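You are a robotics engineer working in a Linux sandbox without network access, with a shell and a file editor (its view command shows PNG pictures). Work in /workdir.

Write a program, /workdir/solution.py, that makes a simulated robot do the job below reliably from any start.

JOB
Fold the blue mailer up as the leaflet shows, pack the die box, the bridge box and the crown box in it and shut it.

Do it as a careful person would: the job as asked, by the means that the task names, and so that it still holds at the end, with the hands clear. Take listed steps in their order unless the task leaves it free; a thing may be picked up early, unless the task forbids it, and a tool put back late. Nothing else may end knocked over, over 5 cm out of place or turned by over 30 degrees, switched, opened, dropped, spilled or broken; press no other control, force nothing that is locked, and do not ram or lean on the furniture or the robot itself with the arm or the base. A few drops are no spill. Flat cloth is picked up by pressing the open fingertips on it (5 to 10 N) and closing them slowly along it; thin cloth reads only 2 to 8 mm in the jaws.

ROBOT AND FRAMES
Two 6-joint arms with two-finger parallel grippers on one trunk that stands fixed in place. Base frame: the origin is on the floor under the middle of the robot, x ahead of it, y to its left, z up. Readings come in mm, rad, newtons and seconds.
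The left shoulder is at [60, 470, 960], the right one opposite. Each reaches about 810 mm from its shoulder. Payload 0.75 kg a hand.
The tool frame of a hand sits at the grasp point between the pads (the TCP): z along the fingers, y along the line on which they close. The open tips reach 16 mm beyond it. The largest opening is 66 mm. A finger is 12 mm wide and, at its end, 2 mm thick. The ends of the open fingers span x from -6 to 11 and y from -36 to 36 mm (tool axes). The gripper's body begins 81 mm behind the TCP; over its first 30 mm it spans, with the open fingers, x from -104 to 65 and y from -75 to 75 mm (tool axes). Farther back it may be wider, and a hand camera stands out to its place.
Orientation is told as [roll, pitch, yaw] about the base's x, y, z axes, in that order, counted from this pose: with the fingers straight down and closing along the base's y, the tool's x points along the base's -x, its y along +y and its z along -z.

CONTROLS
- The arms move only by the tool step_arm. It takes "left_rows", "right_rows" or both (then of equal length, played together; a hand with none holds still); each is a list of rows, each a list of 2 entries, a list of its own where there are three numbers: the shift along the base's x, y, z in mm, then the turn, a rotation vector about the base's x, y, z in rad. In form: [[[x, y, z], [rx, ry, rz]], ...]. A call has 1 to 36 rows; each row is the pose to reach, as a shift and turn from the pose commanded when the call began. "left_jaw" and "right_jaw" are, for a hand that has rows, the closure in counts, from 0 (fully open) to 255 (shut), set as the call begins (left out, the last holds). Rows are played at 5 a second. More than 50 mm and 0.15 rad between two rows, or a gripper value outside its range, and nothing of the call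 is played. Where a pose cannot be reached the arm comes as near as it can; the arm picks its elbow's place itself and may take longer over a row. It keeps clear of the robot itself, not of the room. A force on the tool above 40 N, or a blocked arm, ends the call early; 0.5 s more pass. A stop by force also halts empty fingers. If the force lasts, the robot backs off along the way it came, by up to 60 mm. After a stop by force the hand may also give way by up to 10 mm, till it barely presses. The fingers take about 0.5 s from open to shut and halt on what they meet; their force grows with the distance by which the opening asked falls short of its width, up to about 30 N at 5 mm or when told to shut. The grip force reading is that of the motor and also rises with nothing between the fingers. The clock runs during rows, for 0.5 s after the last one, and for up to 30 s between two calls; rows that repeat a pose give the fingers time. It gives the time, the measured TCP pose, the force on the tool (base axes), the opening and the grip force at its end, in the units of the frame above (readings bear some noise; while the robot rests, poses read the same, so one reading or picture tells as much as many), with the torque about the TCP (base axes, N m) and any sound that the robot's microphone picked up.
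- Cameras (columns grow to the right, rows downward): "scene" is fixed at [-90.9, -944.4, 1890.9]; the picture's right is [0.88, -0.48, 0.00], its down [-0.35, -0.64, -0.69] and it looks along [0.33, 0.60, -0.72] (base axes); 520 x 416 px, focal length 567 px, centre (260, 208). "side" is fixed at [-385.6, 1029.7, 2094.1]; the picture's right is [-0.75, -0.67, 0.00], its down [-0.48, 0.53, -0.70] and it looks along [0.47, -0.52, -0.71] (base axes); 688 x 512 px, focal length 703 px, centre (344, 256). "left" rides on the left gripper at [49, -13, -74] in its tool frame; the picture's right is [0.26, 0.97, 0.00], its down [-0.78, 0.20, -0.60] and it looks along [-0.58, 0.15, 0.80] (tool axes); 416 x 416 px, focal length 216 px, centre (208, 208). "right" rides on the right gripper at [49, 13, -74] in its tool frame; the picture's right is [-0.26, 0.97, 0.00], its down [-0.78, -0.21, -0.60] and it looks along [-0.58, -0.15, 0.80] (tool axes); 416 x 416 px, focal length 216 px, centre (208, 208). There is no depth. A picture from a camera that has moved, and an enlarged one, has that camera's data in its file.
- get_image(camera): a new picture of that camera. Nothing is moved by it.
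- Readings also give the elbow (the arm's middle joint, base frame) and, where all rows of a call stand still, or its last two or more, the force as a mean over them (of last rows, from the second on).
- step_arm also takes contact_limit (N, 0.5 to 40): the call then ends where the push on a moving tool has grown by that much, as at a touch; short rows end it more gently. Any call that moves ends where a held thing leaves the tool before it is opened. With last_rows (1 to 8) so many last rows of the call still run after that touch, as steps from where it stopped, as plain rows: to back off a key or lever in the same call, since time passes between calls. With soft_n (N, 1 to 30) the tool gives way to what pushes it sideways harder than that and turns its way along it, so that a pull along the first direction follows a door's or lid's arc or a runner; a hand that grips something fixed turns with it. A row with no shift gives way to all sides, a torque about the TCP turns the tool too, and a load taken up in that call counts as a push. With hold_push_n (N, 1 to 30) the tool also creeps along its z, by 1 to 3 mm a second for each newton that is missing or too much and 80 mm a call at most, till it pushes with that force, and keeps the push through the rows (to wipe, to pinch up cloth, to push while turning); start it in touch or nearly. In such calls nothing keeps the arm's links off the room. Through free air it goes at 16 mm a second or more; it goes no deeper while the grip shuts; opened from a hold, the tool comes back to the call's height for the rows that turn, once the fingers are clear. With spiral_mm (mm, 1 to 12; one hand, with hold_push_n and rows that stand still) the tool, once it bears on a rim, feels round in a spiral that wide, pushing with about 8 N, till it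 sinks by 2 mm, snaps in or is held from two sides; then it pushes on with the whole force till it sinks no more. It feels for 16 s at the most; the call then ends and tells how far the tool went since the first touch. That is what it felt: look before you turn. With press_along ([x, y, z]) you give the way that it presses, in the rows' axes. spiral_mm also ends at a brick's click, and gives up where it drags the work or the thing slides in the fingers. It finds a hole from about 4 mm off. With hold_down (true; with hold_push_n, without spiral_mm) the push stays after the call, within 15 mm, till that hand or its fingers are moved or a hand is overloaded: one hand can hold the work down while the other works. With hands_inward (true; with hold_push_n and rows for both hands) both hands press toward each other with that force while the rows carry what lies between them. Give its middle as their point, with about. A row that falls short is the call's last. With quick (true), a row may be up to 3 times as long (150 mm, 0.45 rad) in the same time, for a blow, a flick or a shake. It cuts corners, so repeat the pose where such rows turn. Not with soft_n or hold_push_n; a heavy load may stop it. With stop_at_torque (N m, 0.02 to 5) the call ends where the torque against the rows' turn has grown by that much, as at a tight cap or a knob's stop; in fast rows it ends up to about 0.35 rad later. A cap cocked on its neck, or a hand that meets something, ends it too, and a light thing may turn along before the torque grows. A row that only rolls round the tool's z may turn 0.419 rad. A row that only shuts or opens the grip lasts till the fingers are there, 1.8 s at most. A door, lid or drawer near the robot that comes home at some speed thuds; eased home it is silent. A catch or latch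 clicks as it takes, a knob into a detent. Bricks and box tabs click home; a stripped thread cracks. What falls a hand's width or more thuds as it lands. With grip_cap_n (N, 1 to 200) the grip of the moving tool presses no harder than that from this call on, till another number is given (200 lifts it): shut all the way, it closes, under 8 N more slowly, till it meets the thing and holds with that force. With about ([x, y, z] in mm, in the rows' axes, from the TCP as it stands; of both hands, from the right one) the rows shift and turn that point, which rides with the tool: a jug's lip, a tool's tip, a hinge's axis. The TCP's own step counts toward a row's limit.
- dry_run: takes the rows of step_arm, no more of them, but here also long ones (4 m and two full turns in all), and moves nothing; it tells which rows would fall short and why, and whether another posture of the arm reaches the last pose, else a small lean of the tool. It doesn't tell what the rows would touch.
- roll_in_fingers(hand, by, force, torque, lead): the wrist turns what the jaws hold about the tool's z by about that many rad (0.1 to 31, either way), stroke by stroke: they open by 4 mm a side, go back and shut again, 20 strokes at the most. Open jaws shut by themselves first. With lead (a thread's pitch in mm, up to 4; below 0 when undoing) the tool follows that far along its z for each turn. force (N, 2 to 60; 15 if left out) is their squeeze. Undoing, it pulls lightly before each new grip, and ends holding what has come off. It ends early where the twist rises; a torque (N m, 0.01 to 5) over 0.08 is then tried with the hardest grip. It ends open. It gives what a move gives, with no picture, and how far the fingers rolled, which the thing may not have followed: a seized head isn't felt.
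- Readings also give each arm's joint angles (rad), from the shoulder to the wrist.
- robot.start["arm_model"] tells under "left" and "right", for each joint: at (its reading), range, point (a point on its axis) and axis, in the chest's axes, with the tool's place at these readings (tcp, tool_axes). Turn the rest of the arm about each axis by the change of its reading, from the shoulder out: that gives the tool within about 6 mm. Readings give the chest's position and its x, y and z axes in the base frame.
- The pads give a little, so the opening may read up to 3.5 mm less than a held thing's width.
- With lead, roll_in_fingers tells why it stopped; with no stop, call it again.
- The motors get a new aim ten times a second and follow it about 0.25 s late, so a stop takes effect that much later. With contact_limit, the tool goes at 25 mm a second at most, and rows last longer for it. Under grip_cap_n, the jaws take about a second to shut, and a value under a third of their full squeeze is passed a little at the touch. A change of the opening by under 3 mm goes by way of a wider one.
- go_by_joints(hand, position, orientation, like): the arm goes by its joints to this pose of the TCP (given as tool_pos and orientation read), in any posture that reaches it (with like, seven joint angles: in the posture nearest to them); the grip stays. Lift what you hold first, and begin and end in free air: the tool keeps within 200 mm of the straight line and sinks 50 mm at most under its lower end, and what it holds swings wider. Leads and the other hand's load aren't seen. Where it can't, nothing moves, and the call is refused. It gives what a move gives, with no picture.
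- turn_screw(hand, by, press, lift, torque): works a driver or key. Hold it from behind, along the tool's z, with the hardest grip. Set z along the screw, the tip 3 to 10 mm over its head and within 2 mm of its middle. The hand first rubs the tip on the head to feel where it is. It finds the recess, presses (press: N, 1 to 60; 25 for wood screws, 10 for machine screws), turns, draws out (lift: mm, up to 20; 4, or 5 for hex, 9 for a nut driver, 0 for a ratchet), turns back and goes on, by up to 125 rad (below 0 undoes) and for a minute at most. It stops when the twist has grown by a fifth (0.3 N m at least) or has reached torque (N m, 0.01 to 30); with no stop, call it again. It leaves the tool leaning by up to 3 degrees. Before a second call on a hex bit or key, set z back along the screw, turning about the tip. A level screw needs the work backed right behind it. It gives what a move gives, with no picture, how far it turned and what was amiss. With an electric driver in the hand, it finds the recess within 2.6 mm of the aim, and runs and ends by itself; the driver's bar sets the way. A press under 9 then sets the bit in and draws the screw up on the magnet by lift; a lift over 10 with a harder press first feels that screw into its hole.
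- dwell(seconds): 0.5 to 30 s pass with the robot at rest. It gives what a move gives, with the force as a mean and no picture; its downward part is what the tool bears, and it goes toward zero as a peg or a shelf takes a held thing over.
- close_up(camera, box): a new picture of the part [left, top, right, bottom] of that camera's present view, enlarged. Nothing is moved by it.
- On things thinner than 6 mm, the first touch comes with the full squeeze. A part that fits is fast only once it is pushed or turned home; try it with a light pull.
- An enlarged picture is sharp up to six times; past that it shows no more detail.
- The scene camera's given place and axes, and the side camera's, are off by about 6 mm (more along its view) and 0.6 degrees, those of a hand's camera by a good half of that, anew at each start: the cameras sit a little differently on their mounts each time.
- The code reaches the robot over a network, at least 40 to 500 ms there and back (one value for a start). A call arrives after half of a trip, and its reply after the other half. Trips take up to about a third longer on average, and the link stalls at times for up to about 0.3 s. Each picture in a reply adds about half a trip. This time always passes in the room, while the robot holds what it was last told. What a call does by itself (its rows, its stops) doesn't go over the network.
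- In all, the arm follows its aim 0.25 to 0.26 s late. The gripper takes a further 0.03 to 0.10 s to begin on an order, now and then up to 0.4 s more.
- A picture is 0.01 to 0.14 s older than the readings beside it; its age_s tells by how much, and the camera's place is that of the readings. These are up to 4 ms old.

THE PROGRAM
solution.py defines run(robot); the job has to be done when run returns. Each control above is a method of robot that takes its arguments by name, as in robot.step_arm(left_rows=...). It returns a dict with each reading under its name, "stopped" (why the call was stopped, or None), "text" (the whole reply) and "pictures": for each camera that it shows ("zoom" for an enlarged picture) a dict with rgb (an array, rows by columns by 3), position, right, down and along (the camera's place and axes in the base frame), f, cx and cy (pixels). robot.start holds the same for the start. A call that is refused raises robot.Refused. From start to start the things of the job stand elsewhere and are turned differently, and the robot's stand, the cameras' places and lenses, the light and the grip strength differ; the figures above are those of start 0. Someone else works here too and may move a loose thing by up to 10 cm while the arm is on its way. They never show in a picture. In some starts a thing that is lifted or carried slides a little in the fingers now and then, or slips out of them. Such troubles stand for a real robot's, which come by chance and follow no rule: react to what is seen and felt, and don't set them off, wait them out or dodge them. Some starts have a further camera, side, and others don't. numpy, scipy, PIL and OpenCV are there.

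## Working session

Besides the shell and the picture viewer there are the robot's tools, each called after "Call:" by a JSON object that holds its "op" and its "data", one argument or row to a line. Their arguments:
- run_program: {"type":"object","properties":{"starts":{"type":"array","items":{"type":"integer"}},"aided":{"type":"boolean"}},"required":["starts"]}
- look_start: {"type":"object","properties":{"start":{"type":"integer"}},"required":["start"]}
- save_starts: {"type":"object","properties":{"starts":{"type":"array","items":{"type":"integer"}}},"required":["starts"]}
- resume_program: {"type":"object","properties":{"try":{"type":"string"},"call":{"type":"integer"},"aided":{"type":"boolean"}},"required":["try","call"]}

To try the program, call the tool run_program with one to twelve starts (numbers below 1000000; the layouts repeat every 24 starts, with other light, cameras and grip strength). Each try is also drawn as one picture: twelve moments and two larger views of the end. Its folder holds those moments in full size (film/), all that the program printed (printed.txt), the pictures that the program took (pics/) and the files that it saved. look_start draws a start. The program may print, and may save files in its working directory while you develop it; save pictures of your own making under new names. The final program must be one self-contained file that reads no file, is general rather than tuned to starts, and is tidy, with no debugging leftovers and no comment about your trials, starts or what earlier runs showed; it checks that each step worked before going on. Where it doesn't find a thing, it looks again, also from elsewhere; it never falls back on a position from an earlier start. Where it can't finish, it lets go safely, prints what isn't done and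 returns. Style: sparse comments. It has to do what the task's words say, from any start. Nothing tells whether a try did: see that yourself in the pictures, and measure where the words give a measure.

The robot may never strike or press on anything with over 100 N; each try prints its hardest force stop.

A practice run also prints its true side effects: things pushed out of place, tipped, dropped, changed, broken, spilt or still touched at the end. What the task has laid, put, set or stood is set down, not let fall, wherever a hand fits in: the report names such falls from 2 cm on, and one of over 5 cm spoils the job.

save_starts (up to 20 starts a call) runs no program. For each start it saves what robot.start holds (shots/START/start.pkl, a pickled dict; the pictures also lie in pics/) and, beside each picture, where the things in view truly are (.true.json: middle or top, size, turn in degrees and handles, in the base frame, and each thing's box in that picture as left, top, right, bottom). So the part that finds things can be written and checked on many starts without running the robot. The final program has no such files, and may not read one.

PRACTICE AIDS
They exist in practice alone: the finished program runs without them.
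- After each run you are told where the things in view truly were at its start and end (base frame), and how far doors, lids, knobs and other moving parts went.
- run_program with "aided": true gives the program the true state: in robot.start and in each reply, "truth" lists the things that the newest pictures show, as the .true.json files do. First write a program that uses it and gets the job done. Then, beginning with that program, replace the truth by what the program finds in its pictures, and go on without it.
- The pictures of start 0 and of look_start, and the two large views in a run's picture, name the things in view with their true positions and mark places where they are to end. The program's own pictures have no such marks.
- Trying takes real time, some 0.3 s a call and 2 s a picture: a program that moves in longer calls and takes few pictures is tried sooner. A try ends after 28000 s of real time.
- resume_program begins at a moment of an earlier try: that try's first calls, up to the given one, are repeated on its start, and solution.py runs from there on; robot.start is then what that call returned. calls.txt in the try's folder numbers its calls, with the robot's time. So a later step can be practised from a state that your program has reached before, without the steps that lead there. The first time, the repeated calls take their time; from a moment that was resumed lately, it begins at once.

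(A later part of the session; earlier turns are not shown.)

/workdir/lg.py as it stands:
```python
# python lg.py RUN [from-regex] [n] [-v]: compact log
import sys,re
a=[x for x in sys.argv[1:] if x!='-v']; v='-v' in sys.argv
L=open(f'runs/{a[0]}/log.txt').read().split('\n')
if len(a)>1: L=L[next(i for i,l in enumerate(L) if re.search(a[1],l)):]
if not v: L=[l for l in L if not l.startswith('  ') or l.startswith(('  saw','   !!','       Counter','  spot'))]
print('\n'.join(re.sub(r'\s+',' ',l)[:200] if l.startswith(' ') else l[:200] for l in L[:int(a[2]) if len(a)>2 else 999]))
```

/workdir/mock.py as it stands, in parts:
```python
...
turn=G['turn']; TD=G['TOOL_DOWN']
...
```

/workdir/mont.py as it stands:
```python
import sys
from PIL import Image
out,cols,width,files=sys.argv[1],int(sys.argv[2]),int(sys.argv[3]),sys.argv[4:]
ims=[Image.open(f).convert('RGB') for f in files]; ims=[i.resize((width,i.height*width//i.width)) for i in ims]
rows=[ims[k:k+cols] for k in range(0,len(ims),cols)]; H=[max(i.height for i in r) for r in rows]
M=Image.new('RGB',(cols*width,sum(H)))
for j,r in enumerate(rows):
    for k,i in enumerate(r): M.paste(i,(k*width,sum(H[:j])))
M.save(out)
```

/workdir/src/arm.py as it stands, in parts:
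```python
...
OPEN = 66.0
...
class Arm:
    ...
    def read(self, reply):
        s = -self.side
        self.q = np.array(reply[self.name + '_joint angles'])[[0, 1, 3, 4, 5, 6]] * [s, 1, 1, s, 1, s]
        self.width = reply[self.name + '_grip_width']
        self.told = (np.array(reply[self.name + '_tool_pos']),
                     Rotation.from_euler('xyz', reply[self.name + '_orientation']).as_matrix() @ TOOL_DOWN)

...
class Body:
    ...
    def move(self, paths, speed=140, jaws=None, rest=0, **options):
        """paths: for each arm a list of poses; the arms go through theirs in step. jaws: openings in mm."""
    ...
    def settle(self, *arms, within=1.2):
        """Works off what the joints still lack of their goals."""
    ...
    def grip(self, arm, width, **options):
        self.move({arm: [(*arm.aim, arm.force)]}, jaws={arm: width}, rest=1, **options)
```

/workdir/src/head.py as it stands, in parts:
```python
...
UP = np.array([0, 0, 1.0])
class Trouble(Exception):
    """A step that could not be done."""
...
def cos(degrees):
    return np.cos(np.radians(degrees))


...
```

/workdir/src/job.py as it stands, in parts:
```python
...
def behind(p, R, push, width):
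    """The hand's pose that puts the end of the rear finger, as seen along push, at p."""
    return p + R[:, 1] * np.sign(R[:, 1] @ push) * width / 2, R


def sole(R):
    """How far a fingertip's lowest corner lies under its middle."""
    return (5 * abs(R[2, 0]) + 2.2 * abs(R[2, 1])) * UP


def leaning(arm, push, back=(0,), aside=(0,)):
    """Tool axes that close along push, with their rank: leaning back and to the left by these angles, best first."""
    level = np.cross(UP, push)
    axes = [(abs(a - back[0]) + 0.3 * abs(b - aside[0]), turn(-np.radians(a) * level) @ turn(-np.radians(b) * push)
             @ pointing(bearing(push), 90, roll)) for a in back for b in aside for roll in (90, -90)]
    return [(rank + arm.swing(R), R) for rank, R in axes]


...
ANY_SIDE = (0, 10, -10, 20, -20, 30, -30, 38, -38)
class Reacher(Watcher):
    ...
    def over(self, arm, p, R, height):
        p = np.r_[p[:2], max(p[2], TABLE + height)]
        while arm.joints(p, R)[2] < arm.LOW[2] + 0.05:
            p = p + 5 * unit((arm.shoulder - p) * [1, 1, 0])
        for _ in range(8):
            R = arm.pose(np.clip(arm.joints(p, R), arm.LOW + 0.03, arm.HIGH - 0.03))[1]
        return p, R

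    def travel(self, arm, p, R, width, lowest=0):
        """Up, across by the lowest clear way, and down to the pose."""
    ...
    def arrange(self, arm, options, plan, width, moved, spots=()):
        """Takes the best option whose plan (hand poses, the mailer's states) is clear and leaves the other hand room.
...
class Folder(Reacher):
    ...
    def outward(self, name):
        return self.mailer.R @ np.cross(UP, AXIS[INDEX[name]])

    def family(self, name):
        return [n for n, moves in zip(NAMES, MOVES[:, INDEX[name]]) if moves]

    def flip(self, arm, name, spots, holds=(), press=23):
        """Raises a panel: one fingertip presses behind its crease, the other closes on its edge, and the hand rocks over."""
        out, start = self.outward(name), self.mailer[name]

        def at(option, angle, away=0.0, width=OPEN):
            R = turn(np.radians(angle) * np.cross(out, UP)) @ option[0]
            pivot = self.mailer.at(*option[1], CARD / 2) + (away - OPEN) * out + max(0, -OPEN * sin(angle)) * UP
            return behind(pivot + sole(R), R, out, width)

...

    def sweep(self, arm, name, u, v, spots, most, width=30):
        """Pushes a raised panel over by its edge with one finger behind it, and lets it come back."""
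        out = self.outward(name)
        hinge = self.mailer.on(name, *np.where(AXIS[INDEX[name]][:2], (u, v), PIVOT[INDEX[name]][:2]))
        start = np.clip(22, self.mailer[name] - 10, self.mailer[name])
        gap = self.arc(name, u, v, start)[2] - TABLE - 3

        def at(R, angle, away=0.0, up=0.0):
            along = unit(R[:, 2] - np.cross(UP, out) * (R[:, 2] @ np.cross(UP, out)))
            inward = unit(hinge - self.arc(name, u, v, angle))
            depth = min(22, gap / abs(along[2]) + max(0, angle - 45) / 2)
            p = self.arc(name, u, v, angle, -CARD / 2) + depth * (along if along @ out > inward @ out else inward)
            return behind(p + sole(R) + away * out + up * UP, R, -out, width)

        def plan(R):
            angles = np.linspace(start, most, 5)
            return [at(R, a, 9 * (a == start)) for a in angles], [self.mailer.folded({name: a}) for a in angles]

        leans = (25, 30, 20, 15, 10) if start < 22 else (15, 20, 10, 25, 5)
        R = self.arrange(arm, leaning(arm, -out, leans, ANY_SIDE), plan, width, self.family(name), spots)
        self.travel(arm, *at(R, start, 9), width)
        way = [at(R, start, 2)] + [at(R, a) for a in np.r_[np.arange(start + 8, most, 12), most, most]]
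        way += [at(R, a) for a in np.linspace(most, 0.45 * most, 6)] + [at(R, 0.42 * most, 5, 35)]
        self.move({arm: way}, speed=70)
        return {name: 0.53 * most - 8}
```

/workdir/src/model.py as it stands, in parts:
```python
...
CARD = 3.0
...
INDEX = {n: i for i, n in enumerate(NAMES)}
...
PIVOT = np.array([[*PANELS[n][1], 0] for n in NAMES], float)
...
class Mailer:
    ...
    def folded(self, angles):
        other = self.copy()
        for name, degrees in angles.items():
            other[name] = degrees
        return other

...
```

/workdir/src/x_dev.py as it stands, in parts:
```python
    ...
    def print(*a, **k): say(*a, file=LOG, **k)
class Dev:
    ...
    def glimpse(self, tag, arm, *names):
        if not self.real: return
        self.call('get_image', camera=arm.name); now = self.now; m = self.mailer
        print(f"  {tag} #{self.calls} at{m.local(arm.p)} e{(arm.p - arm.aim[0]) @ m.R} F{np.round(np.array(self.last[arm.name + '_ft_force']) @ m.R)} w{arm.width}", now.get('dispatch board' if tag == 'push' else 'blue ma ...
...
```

```bash
cd /workdir && ls runs/109_start0/pics/*.png | tr '\n' ' ' | sed 's#runs/109_start0/pics/##g'; python mont.py m.png 4 380 $(ls runs/109_start0/pics/*.png | awk -F/ '{split($4,a,"_"); if (a[1]+0>=100 && a[1]+0<=130) print}' | head -12)
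```

```text
000_left.png 000_right.png 000_scene.png 000_side.png 004_scene.png 005_side.png 006_left.png 009_left.png 010_right.png 013_left.png 014_right.png 017_left.png 018_right.png 020_left.png 021_right.png 024_left.png 025_right.png 028_zoom.png 029_zoom.png 030_zoom.png 031_zoom.png 034_right.png 036_zoom.png 037_zoom.png 038_left.png 049_right.png 051_right.png 056_zoom.png 057_zoom.png 060_zoom.png 061_zoom.png 062_left.png 077_right.png 083_right.png 089_right.png 094_zoom.png 095_zoom.png 097_zoom.png 098_zoom.png 099_left.png 115_right.png 120_zoom.png 121_zoom.png 124_right.png 128_right.png 130_right.png 132_right.png 134_right.png 137_right.png 139_right.png 141_right.png 143_right.png 146_right.png 
```

View /workdir/m.png

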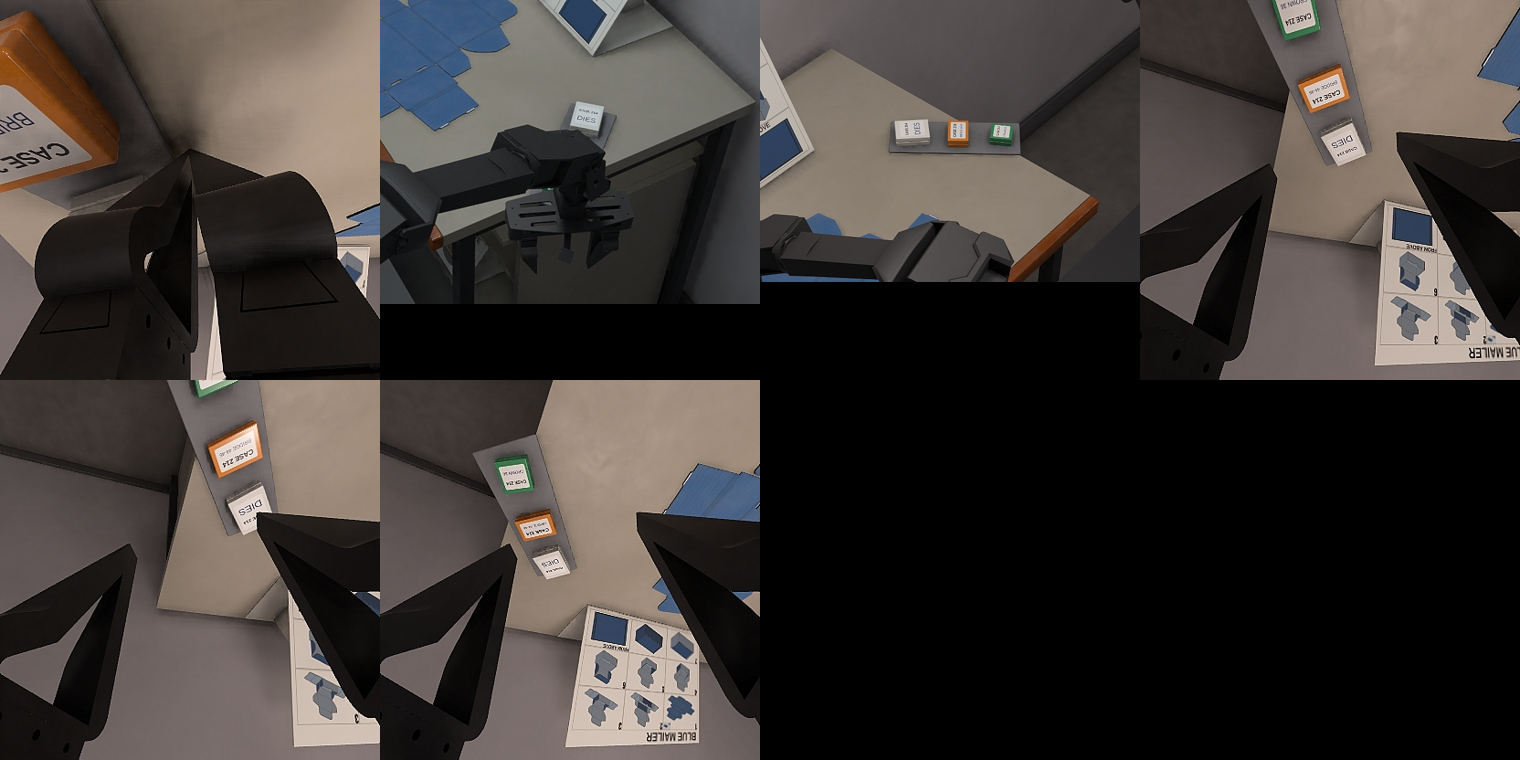

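```bash
cd /workdir && python lg.py 109_start6 'bring the blank' 60 | grep -A1 "^bring the blank" | cut -c1-170; echo; python lg.py 109_start6 'lock the right' 36 -v | grep -v "roll #"| cut -c1-200;  echo; python lg.py 109_start14 'lock the right' 30 -v | grep -v "roll #" | cut -c1-200; python lg.py 109_start6 'pack the crown' 16 -v | cut -c1-200
```

```text
bring the blank into place
 saw z7 #172 t277 [406.3 151.5] 8.2 e[ 2.3 2.5 -0.5] -0.8 0.82
--
bring the blank into place
 saw z11 #238 t392 [408.1 149.5] 8.4 e[ 2.1 2.5 -0.5] -0.6 0.85
--
bring the blank into place
 saw z14 #295 t483 [409.1 146.5] 8.7 e[ 2.1 2.5 -0.5] -1.3 0.86
--
bring the blank into place
 saw z16 #328 t537 [408.7 152. ] 8.4 e[ 2.7 2. -0.5] -0.6 0.80
--
bring the blank into place
 saw z19 #353 t587 [408.1 153.3] 7.7 e[3.1 2.3 0.5] -1.3 0.81

lock the right side
 right z[0.21, 0.2, -0.96]>[0.21, 0.03, -0.98] x[ 1. -0. 0.2] other at[-59.2 53. 44.4] z[0.05, -0.34, -0.94] x[-0. -0.9 0.3] gap 26
 !! 605 stopped in row 4 (right hand): the held thing left the tool; the commanded [array([ 1., -2., -0.]), array([ 1., 2., -1.])] []
could not lock the right side: a move was cut short: stopped in row 4 (right hand): the held thing left the tool; the commanded pose is now the measured one
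 saw z37 #612 t1027 [357.6 99.2] 4.3 e[ 0.6 3.2 -0.5] -0.7 0.62 ro=53? ri=27(31)
lock the right side
 right z[0.21, 0.2, -0.96]>[0.21, 0.03, -0.98] x[ 1. -0. 0.2] other at[-59.9 52.3 44.4] z[0.05, -0.34, -0.94] x[-0. -0.9 0.3] gap 25
 resync right [10.5 1.3 11.7 0.1]
 full #628 at[ -5.9 -84.8 14.2] e[ 0.1 -0.1 2.6] F[-4. -2. 11.] w8.6 [357.0, 96.0, 742.0] 90.0 69.8 110.2 85.5 None
 !! 630 None ['heard: click, click']
 slid #631 at[ -5.8 -84.8 12.4] e[ 0.2 -0.1 6.8] F[-3. -2. 25.] w8.5 [357.0, 96.0, 742.0] 89.7 80.5 99.8 85.5 None
 left #635 at[-17.6 -92.9 85.9] e[ 5. -5.4 -3.9] F[ 8. 13. -3.] w35.3 [357.0, 95.0, 742.0] 89.6 80.3 99.0 85.5 None
 guesses [1978, 1692]
 saw z38 #640 t1072 [358.1 98.9] 4.0 e[ 1.1 2.9 -0.5] -1.0 0.58 ro=90? rt=79 ri=101
press the right side home
 right z[0.17, 0.0, -0.98]>[0.17, 0.0, -0.98] x[-0. 1. 0.] other at[-60.7 52.4 44.4] z[0.05, -0.34, -0.94] x[-0. -0.9 0.3] gap 45
 seat #647 at[ -8.9 -82.4 66.8] e[-2.9 2.6 0.4] F[ 8. 10. 28.] w0.1 [357.0, 96.0, 742.0] 88.2 85.5 None
 saw z39 #653 t1097 [358.1 98.9] 3.9 e[ 1.1 2.9 -0.5] -1.1 0.57 rt=86 ri=94
let go of the mailer
 saw z40 #662 t1116 [369.5 55.7] 8.6 e[1.5 2.7 0.5] -1.4 0.60
pack the die box
 resync left [3.5 1.3 5.5 0.7]
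 spot die box [ 513.2 -138.5 745. ] 78 e[-2.8 -0.5] -1 z755.0 tilt0
 grasp (180, -4, 0) seat (8, 12) slant 13
 gripped #671 at[ 112.9 -210.9 6.1] e[-0.2 2.6 -1.7] F[15. 7. 5.] w48.9 [368.0, 53.0, 741.0] 
 saw z41 #679 t1146 [368.4 56.2] 8.8 e[0.4 3.2 0.5] -1.2 0.60
 set #684 at[ 4.3 34.5 11.1] e[ 0.6 -1.6 -1. ] F[ -6. -10. 8.] w48.9 [368.0, 53.0, 741.0] 
 spot die box [366.2 91.1 743. ] 99 local[ 3.1 34.8] e[0.2 2.1] -1 z753.0 tilt0
pack the bridge box

lock the right side
 right z[-0.0, 0.26, -0.97]>[-0.0, 0.09, -1.0] x[ 1. -0. -0.] other at[-62.4 55.2 44.4] z[0.05, -0.34, -0.94] x[-0. -0.9 0.3] gap 38
 !! 437 stopped in row 4 (right hand): the held thing left the tool; the commanded [array([-1., 2., 0.]), array([ 0., 0., -1.])] []
could not lock the right side: a move was cut short: stopped in row 4 (right hand): the held thing left the tool; the commanded pose is now the measured one
 saw z28 #444 t664 [359.5 98.9] 4.3 e[-0.5 -3.1 -0.5] -0.7 0.65 ro=56? ri=26(31)
lock the right side
 right z[-0.0, 0.26, -0.97]>[-0.0, 0.09, -1.0] x[ 1. -0. -0.] other at[-63.3 54.9 44.4] z[0.05, -0.34, -0.94] x[-0. -0.9 0.3] gap 39
 resync right [10.9 1.9 11.3 0.7]
 full #460 at[ -5.7 -84.9 13. ] e[ 0.3 -0.2 3.1] F[ 8. 12. -0.] w9.1 [360.0, 102.0, 742.0] 89.9 69.9 110.2 85.3 None
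 !! 462 None ['heard: click, click']
 slid #463 at[ -8.7 -87.1 0.6] e[-2.7 -2.4 -3.3] F[-6. -4. 18.] w9.6 [359.0, 100.0, 742.0] 89.6 81.6 98.7 85.3 None
 left #467 at[ -2.3 -95.7 86.7] e[ 3.7 -4. -2.9] F[-0. 1. -5.] w35.6 [359.0, 100.0, 742.0] 89.6 81.3 98.0 85.3 None
 guesses [1892, 1662]
 saw z29 #472 t702 [358.2 96.2] 3.4 e[-0.8 -3.8 -0.5] -0.6 0.67 ro=90? rt=79 ri=100
press the right side home
 right z[0.17, 0.0, -0.98]>[0.17, 0.0, -0.98] x[-0. 1. 0.] other at[-62.7 56.5 44.4] z[0.06, -0.34, -0.94] x[-0. -0.9 0.3] gap 50
 seat #478 at[ -8.6 -84.4 66. ] e[-2.6 0.6 -0.4] F[ 7. 6. 23.] w0.0 [359.0, 101.0, 742.0] 87.8 85.4 None
 saw z30 #484 t723 [358. 96.9] 3.6 e[-1. -4.1 -0.5] -0.4 0.67 rt=86 ri=94
let go of the mailer
 saw z31 #493 t739 [370.7 55.5] 8.9 e[-2.3 -4.5 0.5] -1.1 0.57
pack the die box
 resync left [4. 1.1 6.2 0.7]
 spot die box [ 395.5 -171.4 745. ] 100 e[-3.5 -2.4] -1 z755.0 tilt0
pack the crown box
 spot crown box [ 674. -186.5 745. ] 66 e[ 0. -2.5] -1 z754.0 tilt0
 grasp (90, -28, 8) seat (8, 3) slant 20
 gripped #723 at[ 263.5 -287. 11.7] e[-1.4 0.2 -1.5] F[-6. -4. 2.] w40.3 [368.0, 54.0, 741.0] 
 !! 725 stopped in row 2 (right hand): the held thing left the tool; the commanded [array([ 1., 0., -0.]), array([-7., -3., 0.])] []
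the crown box was not packed: a move was cut short: stopped in row 2 (right hand): the held thing left the tool; the commanded pose is now the measured one
 spot crown box [ 672.6 -192.3 745. ] 53 e[-1.4 -2.3] -1 z754.0 tilt0
pack the crown box
 resync right [2.1 0.5 1.1 0.8]
 spot crown box [ 669.2 -191.1 745. ] 53 e[-4.8 -1.1] -1 z754.0 tilt0
 grasp (90, -28, 0) seat (8, 3) slant 20
 gripped #740 at[ 258. -290.7 9.8] e[-1.4 0.3 -0. ] F[-17. -5. 3.] w38.8 [368.0, 54.0, 741.0] 
 saw z43 #748 t1250 [369.1 56.1] 8.7 e[1.1 2.1 0.5] -1.3 0.70
 set #754 at[-15.8 -20.1 15.4] e[-0.9 4.6 1.1] F[2. 0. 5.] w38.8 [368.0, 54.0, 741.0] 
 spot crown box [358. 32.9 743. ] 8 local[-14.5 -21.3] e[-1. 1.9] -1 z752.0 tilt0
bring the mailer into place for the lid
```

```bash
cd /workdir && cp src/job.py job_ctx16.py && cat src/model.py | sed -n 1,154p | grep -n "def \|^[A-Z]" ; python - <<'EOF'
import re
s=open('src/job.py').read()
a=s.index("    def flip(self"); b=s.index("    def sweep(self")
new='''    def flip(self, arm, name, spots):
        """Raises a panel: one fingertip presses at its crease, the other closes on its edge, and the hand rocks over."""
        out, start = self.outward(name), self.mailer[name]
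        depth = (self.mailer.at(*spots[0], 0) - self.mailer.at(*PIVOT[INDEX[name]])) @ out
        span, away = min(OPEN, depth + 8), max(0, 3.5 - start / 4)

        def at(option, angle, width=span):
            R = turn(np.radians(angle) * np.cross(out, UP)) @ option[0]
            return behind(self.mailer.at(*option[1], CARD / 2) + (away - span) * out + sole(R), R, out, width)

        def plan(option):
            return ([at(option, t * option[2]) for t in (0, 0.5, 1)],
                    [self.mailer.folded({name: start + t * option[2]}) for t in (0, 0.5, 1)])

        def rock(*steps):
            return [(*at(option, angle, arm.width), -press * UP - push * out) for angle, press, push in steps]

        options = [(rank + 2 * k + 54 - most, (R, spot, most)) for rank, R in leaning(arm, -out, (2.4,), ANY_SIDE)
                   for k, spot in enumerate(spots) for most in (54, 46, 39, 33, 28)]
        option = self.arrange(arm, options, plan, span, self.family(name))
        p, R = at(option, 0)
        self.travel(arm, p + 7 * UP, R, span)
        for _ in range(3):
            self.settle(arm, within=0.8)
            self.move({arm: rock((0, 2, 0), (0, 23, 0))}, speed=30)
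            tilt = 0
            for _ in range(4):
                # The inner fingertip has to bear the load, with the outer one just touching the table.
                excess = -span * arm.R[2, 1] * np.sign(arm.R[:, 1] @ out) - 2.5
                print('     excess', round(excess, 1), round(tilt, 1))
                if excess < 0.3 and (excess > -0.3 or start >= 11):
                    break
                tilt += 1.2 * np.degrees(excess / span)
                self.move({arm: rock((tilt, 23, 0))})
            self.grip(arm, depth * cos(start) - 17, grip_cap_n=14)
            self.glimpse('shut', arm, name)
            lack = depth * cos(start) - arm.width
            if lack < 8:
                break
            # Either the outer fingertip stood on the card, or the inner one too far out.
            edge = (arm.p - self.mailer.at(*option[1], 0)) @ out + arm.width / 2 + depth * (1 - cos(start))
            self.mailer.p += (4 if lack > 15 else edge) * out
            self.move({arm: [(arm.p + 7 * UP, R)]}, speed=50)
            self.move({arm: [(at(option, 0)[0] + 7 * UP, R)]}, jaws={arm: span}, rest=2, grip_cap_n=200)
        else:
            raise Trouble(f'the fingers missed the edge of the {name}')
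        # Jaws that are asked for little more cannot drag the inner fingertip far onto the panel.
        self.move({arm: rock((tilt, 23, 4), (8, 23, 4), (22, 20, 3))}, speed=45, jaws={arm: arm.width - 3.6})
        self.glimpse('half', arm, name)
        self.move({arm: rock((28, 17, 1), (option[2], 10, 0))}, speed=45, jaws={arm: arm.width - 7})
        self.glimpse('flip', arm, name)
        with contextlib.suppress(Stopped):
            self.grip(arm, OPEN, grip_cap_n=200)
        p, R = arm.aim
        self.move({arm: [(p, R), (p + 12 * out + 8 * UP, R), (p + 20 * out + 55 * UP, R)]}, speed=80, jaws={arm: OPEN})
        self.guesses = [{name: 0.55 * (option[2] - 16) + 0.75 * start}, {name: start}]
        return self.guesses[0]

'''
open('src/job.py','w').write(s[:a]+new+s[b:])
EOF
sed -n 1,75p src/model.py; cat mock.py | head -80
```

```text
3:TABLE = 740.0
4:CARD = 3.0
5:HALF_U, HALF_V, WALL = 56.5, 88.25, 65.0
8:def _mirror(half):
12:def _arc(u, v, r, a0, a1, n):
16:def _panels():
29:        def side(points, su=1):
43:PANELS = _panels()
44:NAMES = list(PANELS)
45:INDEX = {n: i for i, n in enumerate(NAMES)}
46:PARENT = [INDEX.get(PANELS[n][0], -1) for n in NAMES]
47:PIVOT = np.array([[*PANELS[n][1], 0] for n in NAMES], float)
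48:AXIS = np.cross([[*PANELS[n][2], 0] for n in NAMES], [0, 0, 1.0])
49:OUTLINE = [np.array(PANELS[n][3], float) for n in NAMES]
50:MOVES = np.eye(len(NAMES), dtype=bool)
55:def _inside(i, uv, margin=0.0):
64:def _edge_samples(step=4.0):
68:    def add(i, a, b, centre, sign=1):
99:EDGES = _edge_samples()
101:SURFACE = [np.vstack([_grid[_inside(i, _grid)], EDGES[EDGES[:, 0] == i, 1:3]]) for i in range(len(NAMES))]
107:    def __init__(self, x, y, yaw):
112:    def copy(self):
115:    def __getitem__(self, name):
118:    def __setitem__(self, name, degrees):
122:    def yaw(self):
125:    def at(self, u, v, w):
128:    def local(self, point):
131:    def frames(self):
140:    def on(self, name, u, v, w=0.0):
145:    def folded(self, angles):
151:    def cloud(self, without=()):
# ---------------------------------------------------------------- the mailer
# Mailer axes: u toward the lid, v to the left, w up from the card's middle plane.
TABLE = 740.0
CARD = 3.0
HALF_U, HALF_V, WALL = 56.5, 88.25, 65.0


def _mirror(half):
    return half + [(u, -v) for u, v in reversed(half)]


def _arc(u, v, r, a0, a1, n):
    return [(u + r * np.cos(a), v + r * np.sin(a)) for a in np.radians(np.linspace(a0, a1, n))]


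def _panels():
    """name: (parent, a point on the crease, direction away from it, outline)"""
    ear = [(59.9, 85), (59.9, 133.7), (63.5, 137.3), (103.3, 137.3), (117.2, 113.1), (119.7, 85)]
    wing = [(125.0, 76.7), (126.5, 86.6), (129.9, 96.5), (135.8, 105.8), (144.8, 114.5), (156.4, 124),
            (169.7, 133.4), (204.5, 133.4), (225.0, 76.7)]
    out = {
        'base': (None, (0, 0), (1, 0), _mirror([(-HALF_U, HALF_V), (HALF_U, HALF_V)])),
        'front': ('base', (-HALF_U, 0), (-1, 0), _mirror([(-121.5, 86), (-HALF_U, 86)])),
        'back': ('base', (HALF_U, 0), (1, 0), _mirror([(HALF_U, 86), (121.5, 86)])),
        'lid': ('back', (121.5, 0), (1, 0), _mirror([(121.5, 78), (231.3, 78)])),
        'tuck': ('lid', (231.3, 0), (1, 0), _mirror([(231.3, 72.7)] + _arc(268.5, 50.7, 22, 90, 0, 5))),
    }
    for s in (1, -1):
        def side(points, su=1):
            return [(su * u, s * v) for u, v in points]
        out['front_ear', s] = ('front', (0, 85 * s), (0, s), side(ear, -1))
        out['back_ear', s] = ('back', (0, 85 * s), (0, s), side(ear))
        out['wing', s] = ('lid', (0, 76.7 * s), (0, s), side(wing))
        out['outer', s] = ('base', (0, HALF_V * s), (0, s),
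                           side([(-58, HALF_V), (-58, 153.25), (58, 153.25), (58, HALF_V)]))
        out['top', s] = (('outer', s), (0, 153.25 * s), (0, s),
                         side([(-53.8, 153.25), (-53.8, 160.25), (53.8, 160.25), (53.8, 153.25)]))
        out['inner', s] = (('top', s), (0, 160.25 * s), (0, s),
                           side([(-53.8, 160.25), (-50.8, 223.2), (50.8, 223.2), (53.8, 160.25)]))
    return out


PANELS = _panels()
NAMES = list(PANELS)
INDEX = {n: i for i, n in enumerate(NAMES)}
PARENT = [INDEX.get(PANELS[n][0], -1) for n in NAMES]
PIVOT = np.array([[*PANELS[n][1], 0] for n in NAMES], float)
AXIS = np.cross([[*PANELS[n][2], 0] for n in NAMES], [0, 0, 1.0])
OUTLINE = [np.array(PANELS[n][3], float) for n in NAMES]
MOVES = np.eye(len(NAMES), dtype=bool)
for _i in range(1, len(NAMES)):
    MOVES[_i] |= MOVES[PARENT[_i]]


def _inside(i, uv, margin=0.0):
    """Which of these points of the flat blank lie in panel i, grown by margin."""
    a = OUTLINE[i]
    e = np.roll(a, -1, 0) - a
    n = np.column_stack([e[:, 1], -e[:, 0]]) / np.linalg.norm(e, axis=1)[:, None]
    n *= np.sign(((a - a.mean(0)) * n).sum(1))[:, None]
    return (uv @ n.T - (a * n).sum(1) < margin).all(-1)


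def _edge_samples(step=4.0):
    """Rows of panel, u, v, outward normal, and the crease that the edge lies on (0 for a cut edge)."""
    rows = []

    def add(i, a, b, centre, sign=1):
        a, b = np.asarray(a, float), np.asarray(b, float)
        length = np.linalg.norm(b - a)
        n = np.array([b[1] - a[1], a[0] - b[0]]) / length
        n *= sign * np.sign(n @ (a - centre))
        count = max(1, int(length / step))
        for t in (np.arange(count) + 0.5) / count:
            p = a + t * (b - a)
# kinematic mock: python mock.py  -> runs solution.py with a perfect robot; reports limits, keep-outs, hand clearances
import numpy as np, pickle, sys, os, io, contextlib
src=open('solution.py').read(); G={'__name__':'sol'}; exec(compile(src,'solution.py','exec'),G)
from scipy.spatial.transform import Rotation
turn=G['turn']; TD=G['TOOL_DOWN']
def hand_points(w):
    P=[]
    for s in (1,-1):
        for z in (0,10,20,35,50,68):
            for x in (-1,0,1):
                for y in (w/2+.1*z, w/2+2.2+.43*z): P.append((x*(5+.345*z),s*y,-z))
    for y in np.linspace(-78,78,7):
        for x in (-22,22):
            for z in (97,127): P.append((x,y,-z))
    for y in (-20,20):
        for z in (82,110): P.append((62,y,-z))
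        for z in (116,161):
            for x in (-58,-108): P.append((x,y,-z))
    for z in (160,200,240):
        for x in (-30,30):
            for y in (-30,30): P.append((x,y,-z))
    return np.array(P,float)
class Mock:
    class Refused(Exception): pass
    def __init__(s): s.start=pickle.load(open('shots/22/start.pkl','rb')); s.t=0; s.b=None; s.cmd={}; s.w={'left':66,'right':66}; s.said=set(); s.forced={}
    def warn(s,k,m):
        key=(k,s.b.calls)
        if key not in s.said: s.said.add(key); print('   MOCK call',s.b.calls+1,m)
    def q(s,arm,pose):
        return arm.joints(pose[0]+pose[1]@G['TIP'],pose[1])+arm.offset
    def check(s):
        pts={}
        for a in s.b.arms:
            q=a.goal if a.force.any() or s.forced.get(a.name) else s.q(a,s.cmd.get(a.name,a.sent)); p,R=a.pose(q); pts[a]=P=p+hand_points(s.w[a.name])@R.T
            if (q<a.LOW-.04).any() or (q>a.HIGH+.04).any(): s.warn('lim'+a.name,f'{a.name} joint limit {q.round(2)}')
            pr,Rr=a.tool(q); Pr=pr+(hand_points(66)+G['TIP'])@Rr.T
            if ((Pr[:,0]<205)&(Pr[:,2]<848)).any(): s.warn('plat'+a.name,f'{a.name} platform {p.round()}')
            n=len(hand_points(0))-(7*4+12+12)
            if P[n:,2].min()<742: s.warn('tab'+a.name,f'{a.name} body on table {P[n:,2].min():.0f}')
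            m=s.b.mailer; Rs,ps=m.frames()
            for i,name in enumerate(G['NAMES']):
                l=(P[n:]-ps[i])@Rs[i]
                if ((abs(l[:,2])<5)&G['_inside'](i,l[:,:2],5)).any(): s.warn('hit'+a.name+str(name),f'{a.name} body near {name}')
        d=np.linalg.norm(pts[s.b.left][:,None]-pts[s.b.right],axis=2).min()
        if d<22: s.warn('hands',f'hands {d:.0f} apart')
    def reply(s):
        r={'stopped':None,'text':'','t':s.t}
        for a in s.b.arms:
            q=s.q(a,s.cmd.get(a.name,a.sent)) if s.raw.get(a.name) else a.goal; k=-a.side; p,R=a.tool(q)
            r.update({a.name+'_joint angles':np.insert(q*[k,1,1,k,1,k],2,0),a.name+'_grip_width':s.w[a.name],a.name+'_tool_pos':p,a.name+'_orientation':Rotation.from_matrix(R@TD).as_euler('xyz'),a.name+'_ft_force':np.zeros(3),a.name+'_ft_torque':np.zeros(3),a.name+'_grasp_force':0})
        return r
    def step_arm(s,**k):
        s.raw={}; base={a.name:a.sent for a in s.b.arms}
        for n in s.w:
            if k.get('grip_cap_n',200)==14 and n+'_jaw' in k and s.w[n]>60: s.w[n]=58.
            elif k.get(n+'_jaw')==255 and getattr(s,'size',0) and s.w[n]>60: s.w[n]=s.size-1; s.size=0
            elif n+'_jaw' in k: s.w[n]=float(np.interp(k[n+"_jaw"],[0,40,80,160,200,240,255],[66,56,45,25,14,4,1.8]))
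        for i in range(max(len(k.get(n+'_rows',[])) for n in s.w)):
            for n in s.w:
                if n+'_rows' in k: d,r=k[n+'_rows'][i]; s.cmd[n]=(base[n][0]+d,turn(r)@base[n][1])
            s.check(); s.t+=.2
        s.forced={a.name:a.force.any() for a in s.b.arms}; s.t+=.8; return s.reply()
    def go_by_joints(s,hand,position,orientation,like):
        s.cmd[hand]=(np.array(position),Rotation.from_euler('xyz',orientation).as_matrix()@TD); s.raw={hand:1}; s.t+=3; return s.reply()
    def get_image(s,camera): return {}
    def dwell(s,seconds): s.raw={}; s.t+=seconds; return s.reply()
robot=Mock()
restore=G['Dev'].restore
def r2(self,rb,blob):
    restore(self,rb,blob); robot.b=self; robot.w={a.name:a.width for a in self.arms}; return self
G['Dev'].restore=r2
def peek(self,tag,*a,expect=None,**k):
    for n,v in (expect or {}).items(): self.mailer[n]=v
    print('  peek',tag,'t',round(robot.t))
G['Dev'].probing=False; G['Dev'].peek=peek; G['Dev'].store=lambda *a:None; G['Dev'].snap=lambda *a,**k:None
def look(self,arm,moved=None,*a,**k):
    self.mailer=self.mailer.folded(moved or {}); self.guesses=[]
    if arm: self.ease_off(self.other(arm)); self.overlook(arm)
    print('  look t',round(robot.t)); return self.mailer
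G['Dev'].look=look
```

```bash
cd /workdir && cat mockall.py; sed -n 80,200p mock.py; cat ed.py; cat src/head.py
```

```text
import sys
src_=open('mock.py').read().replace("G['run'](robot)\n","").replace("G['run'](robot)","")
exec(src_); L_=pickle.load(open('layouts.pkl','rb'))
import base64,zlib
BLOB=base64.b64encode(zlib.compress(open('runs/105_start0/state_cal.pkl','rb').read()))
for s in [int(a) for a in sys.argv[1:]] or range(24):
    robot.__init__(); b=G['X'].__new__(G['X']).restore(robot,BLOB); l=L_[s]; b.peek=lambda *a,**k:0
    for a in b.arms: a.offset=a.offset*float(os.environ.get('OFF',0)); a.restart(a.tool(a.q))
    b.mailer=G['Mailer'](*l['mailer'][:2],np.radians(l['mailer'][2]))
    b.blocks={k:G['Block'](k,(*c,740 if k=='board' else 745),np.radians(y)) for k,(c,y) in l['blocks'].items()}
    buf=io.StringIO()
    with contextlib.redirect_stdout(buf):
        try:
            b.lay_out(*l['bounds'][::2]); exec(os.environ.get('X','')); b.work(); res='ok'
        except Exception as e:
            res=repr(e)
            if not isinstance(e,G['Trouble']): import traceback; traceback.print_exc()
    t=buf.getvalue(); open(f'mock{s}.txt','w').write(t)
    last='';w={}
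    for line in t.split('\n'):
        if line[:1].isalpha(): last=line
        if 'MOCK' in line: w.setdefault(last[:28],set()).add(' '.join(line.split()[3:7])[:30])
    [w.pop(k,0) for k in ('shut the lid','lock the left side','lock the right side','bring the mailer to the boxe')]
    print(s,res,round(robot.t),{k:n for k,n in b.tries.items() if (n>1 or 'board' in k) and 'inner' not in k and 'let go' not in k and 'steady' not in k},{k:list(v)[:2] for k,v in w.items()},flush=True)
G['Dev'].look=look
def notice(self,name,views,near,radius):
    if name not in self.blocks: self.blocks[name]=G['Block'](name,self.mailer.at(*G['SEATS'][name],1.5),self.mailer.yaw+np.pi/2)
    return self.blocks[name]
G['Dev'].notice=notice; G['Dev'].hand_view=G['Dev'].fixed_view=lambda *a:None
pick=G['Packer'].pick
def pk(self,arm,name):
    robot.size=self.blocks[name].size[0]
    try: return pick(self,arm,name)
    finally: robot.size=0
G['Packer'].pick=pk
G['run'](robot)
def sub(path, *pairs):
    s=open('src/'+path+'.py').read()
    for a,b in zip(pairs[::2],pairs[1::2]):
        assert s.count(a)==1,(s.count(a),a)
        s=s.replace(a,b)
    open('src/'+path+'.py','w').write(s)
import collections
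import contextlib
import copy
import functools
import itertools

import cv2
import numpy as np
from scipy.optimize import least_squares
from scipy.spatial.distance import cdist
from scipy.spatial.transform import Rotation

UP = np.array([0, 0, 1.0])


class Trouble(Exception):
    """A step that could not be done."""


class NoWay(Trouble):
    """A step for which no clear poses were found."""


class Stopped(Trouble):
    """A move that the robot ended early."""


def turn(vector):
    return Rotation.from_rotvec(vector).as_matrix()


def rotvec(R):
    return Rotation.from_matrix(R).as_rotvec()


def unit(v):
    v = np.asarray(v, float)
    return v / np.linalg.norm(v)


def cos(degrees):
    return np.cos(np.radians(degrees))


def sin(degrees):
    return np.sin(np.radians(degrees))
```

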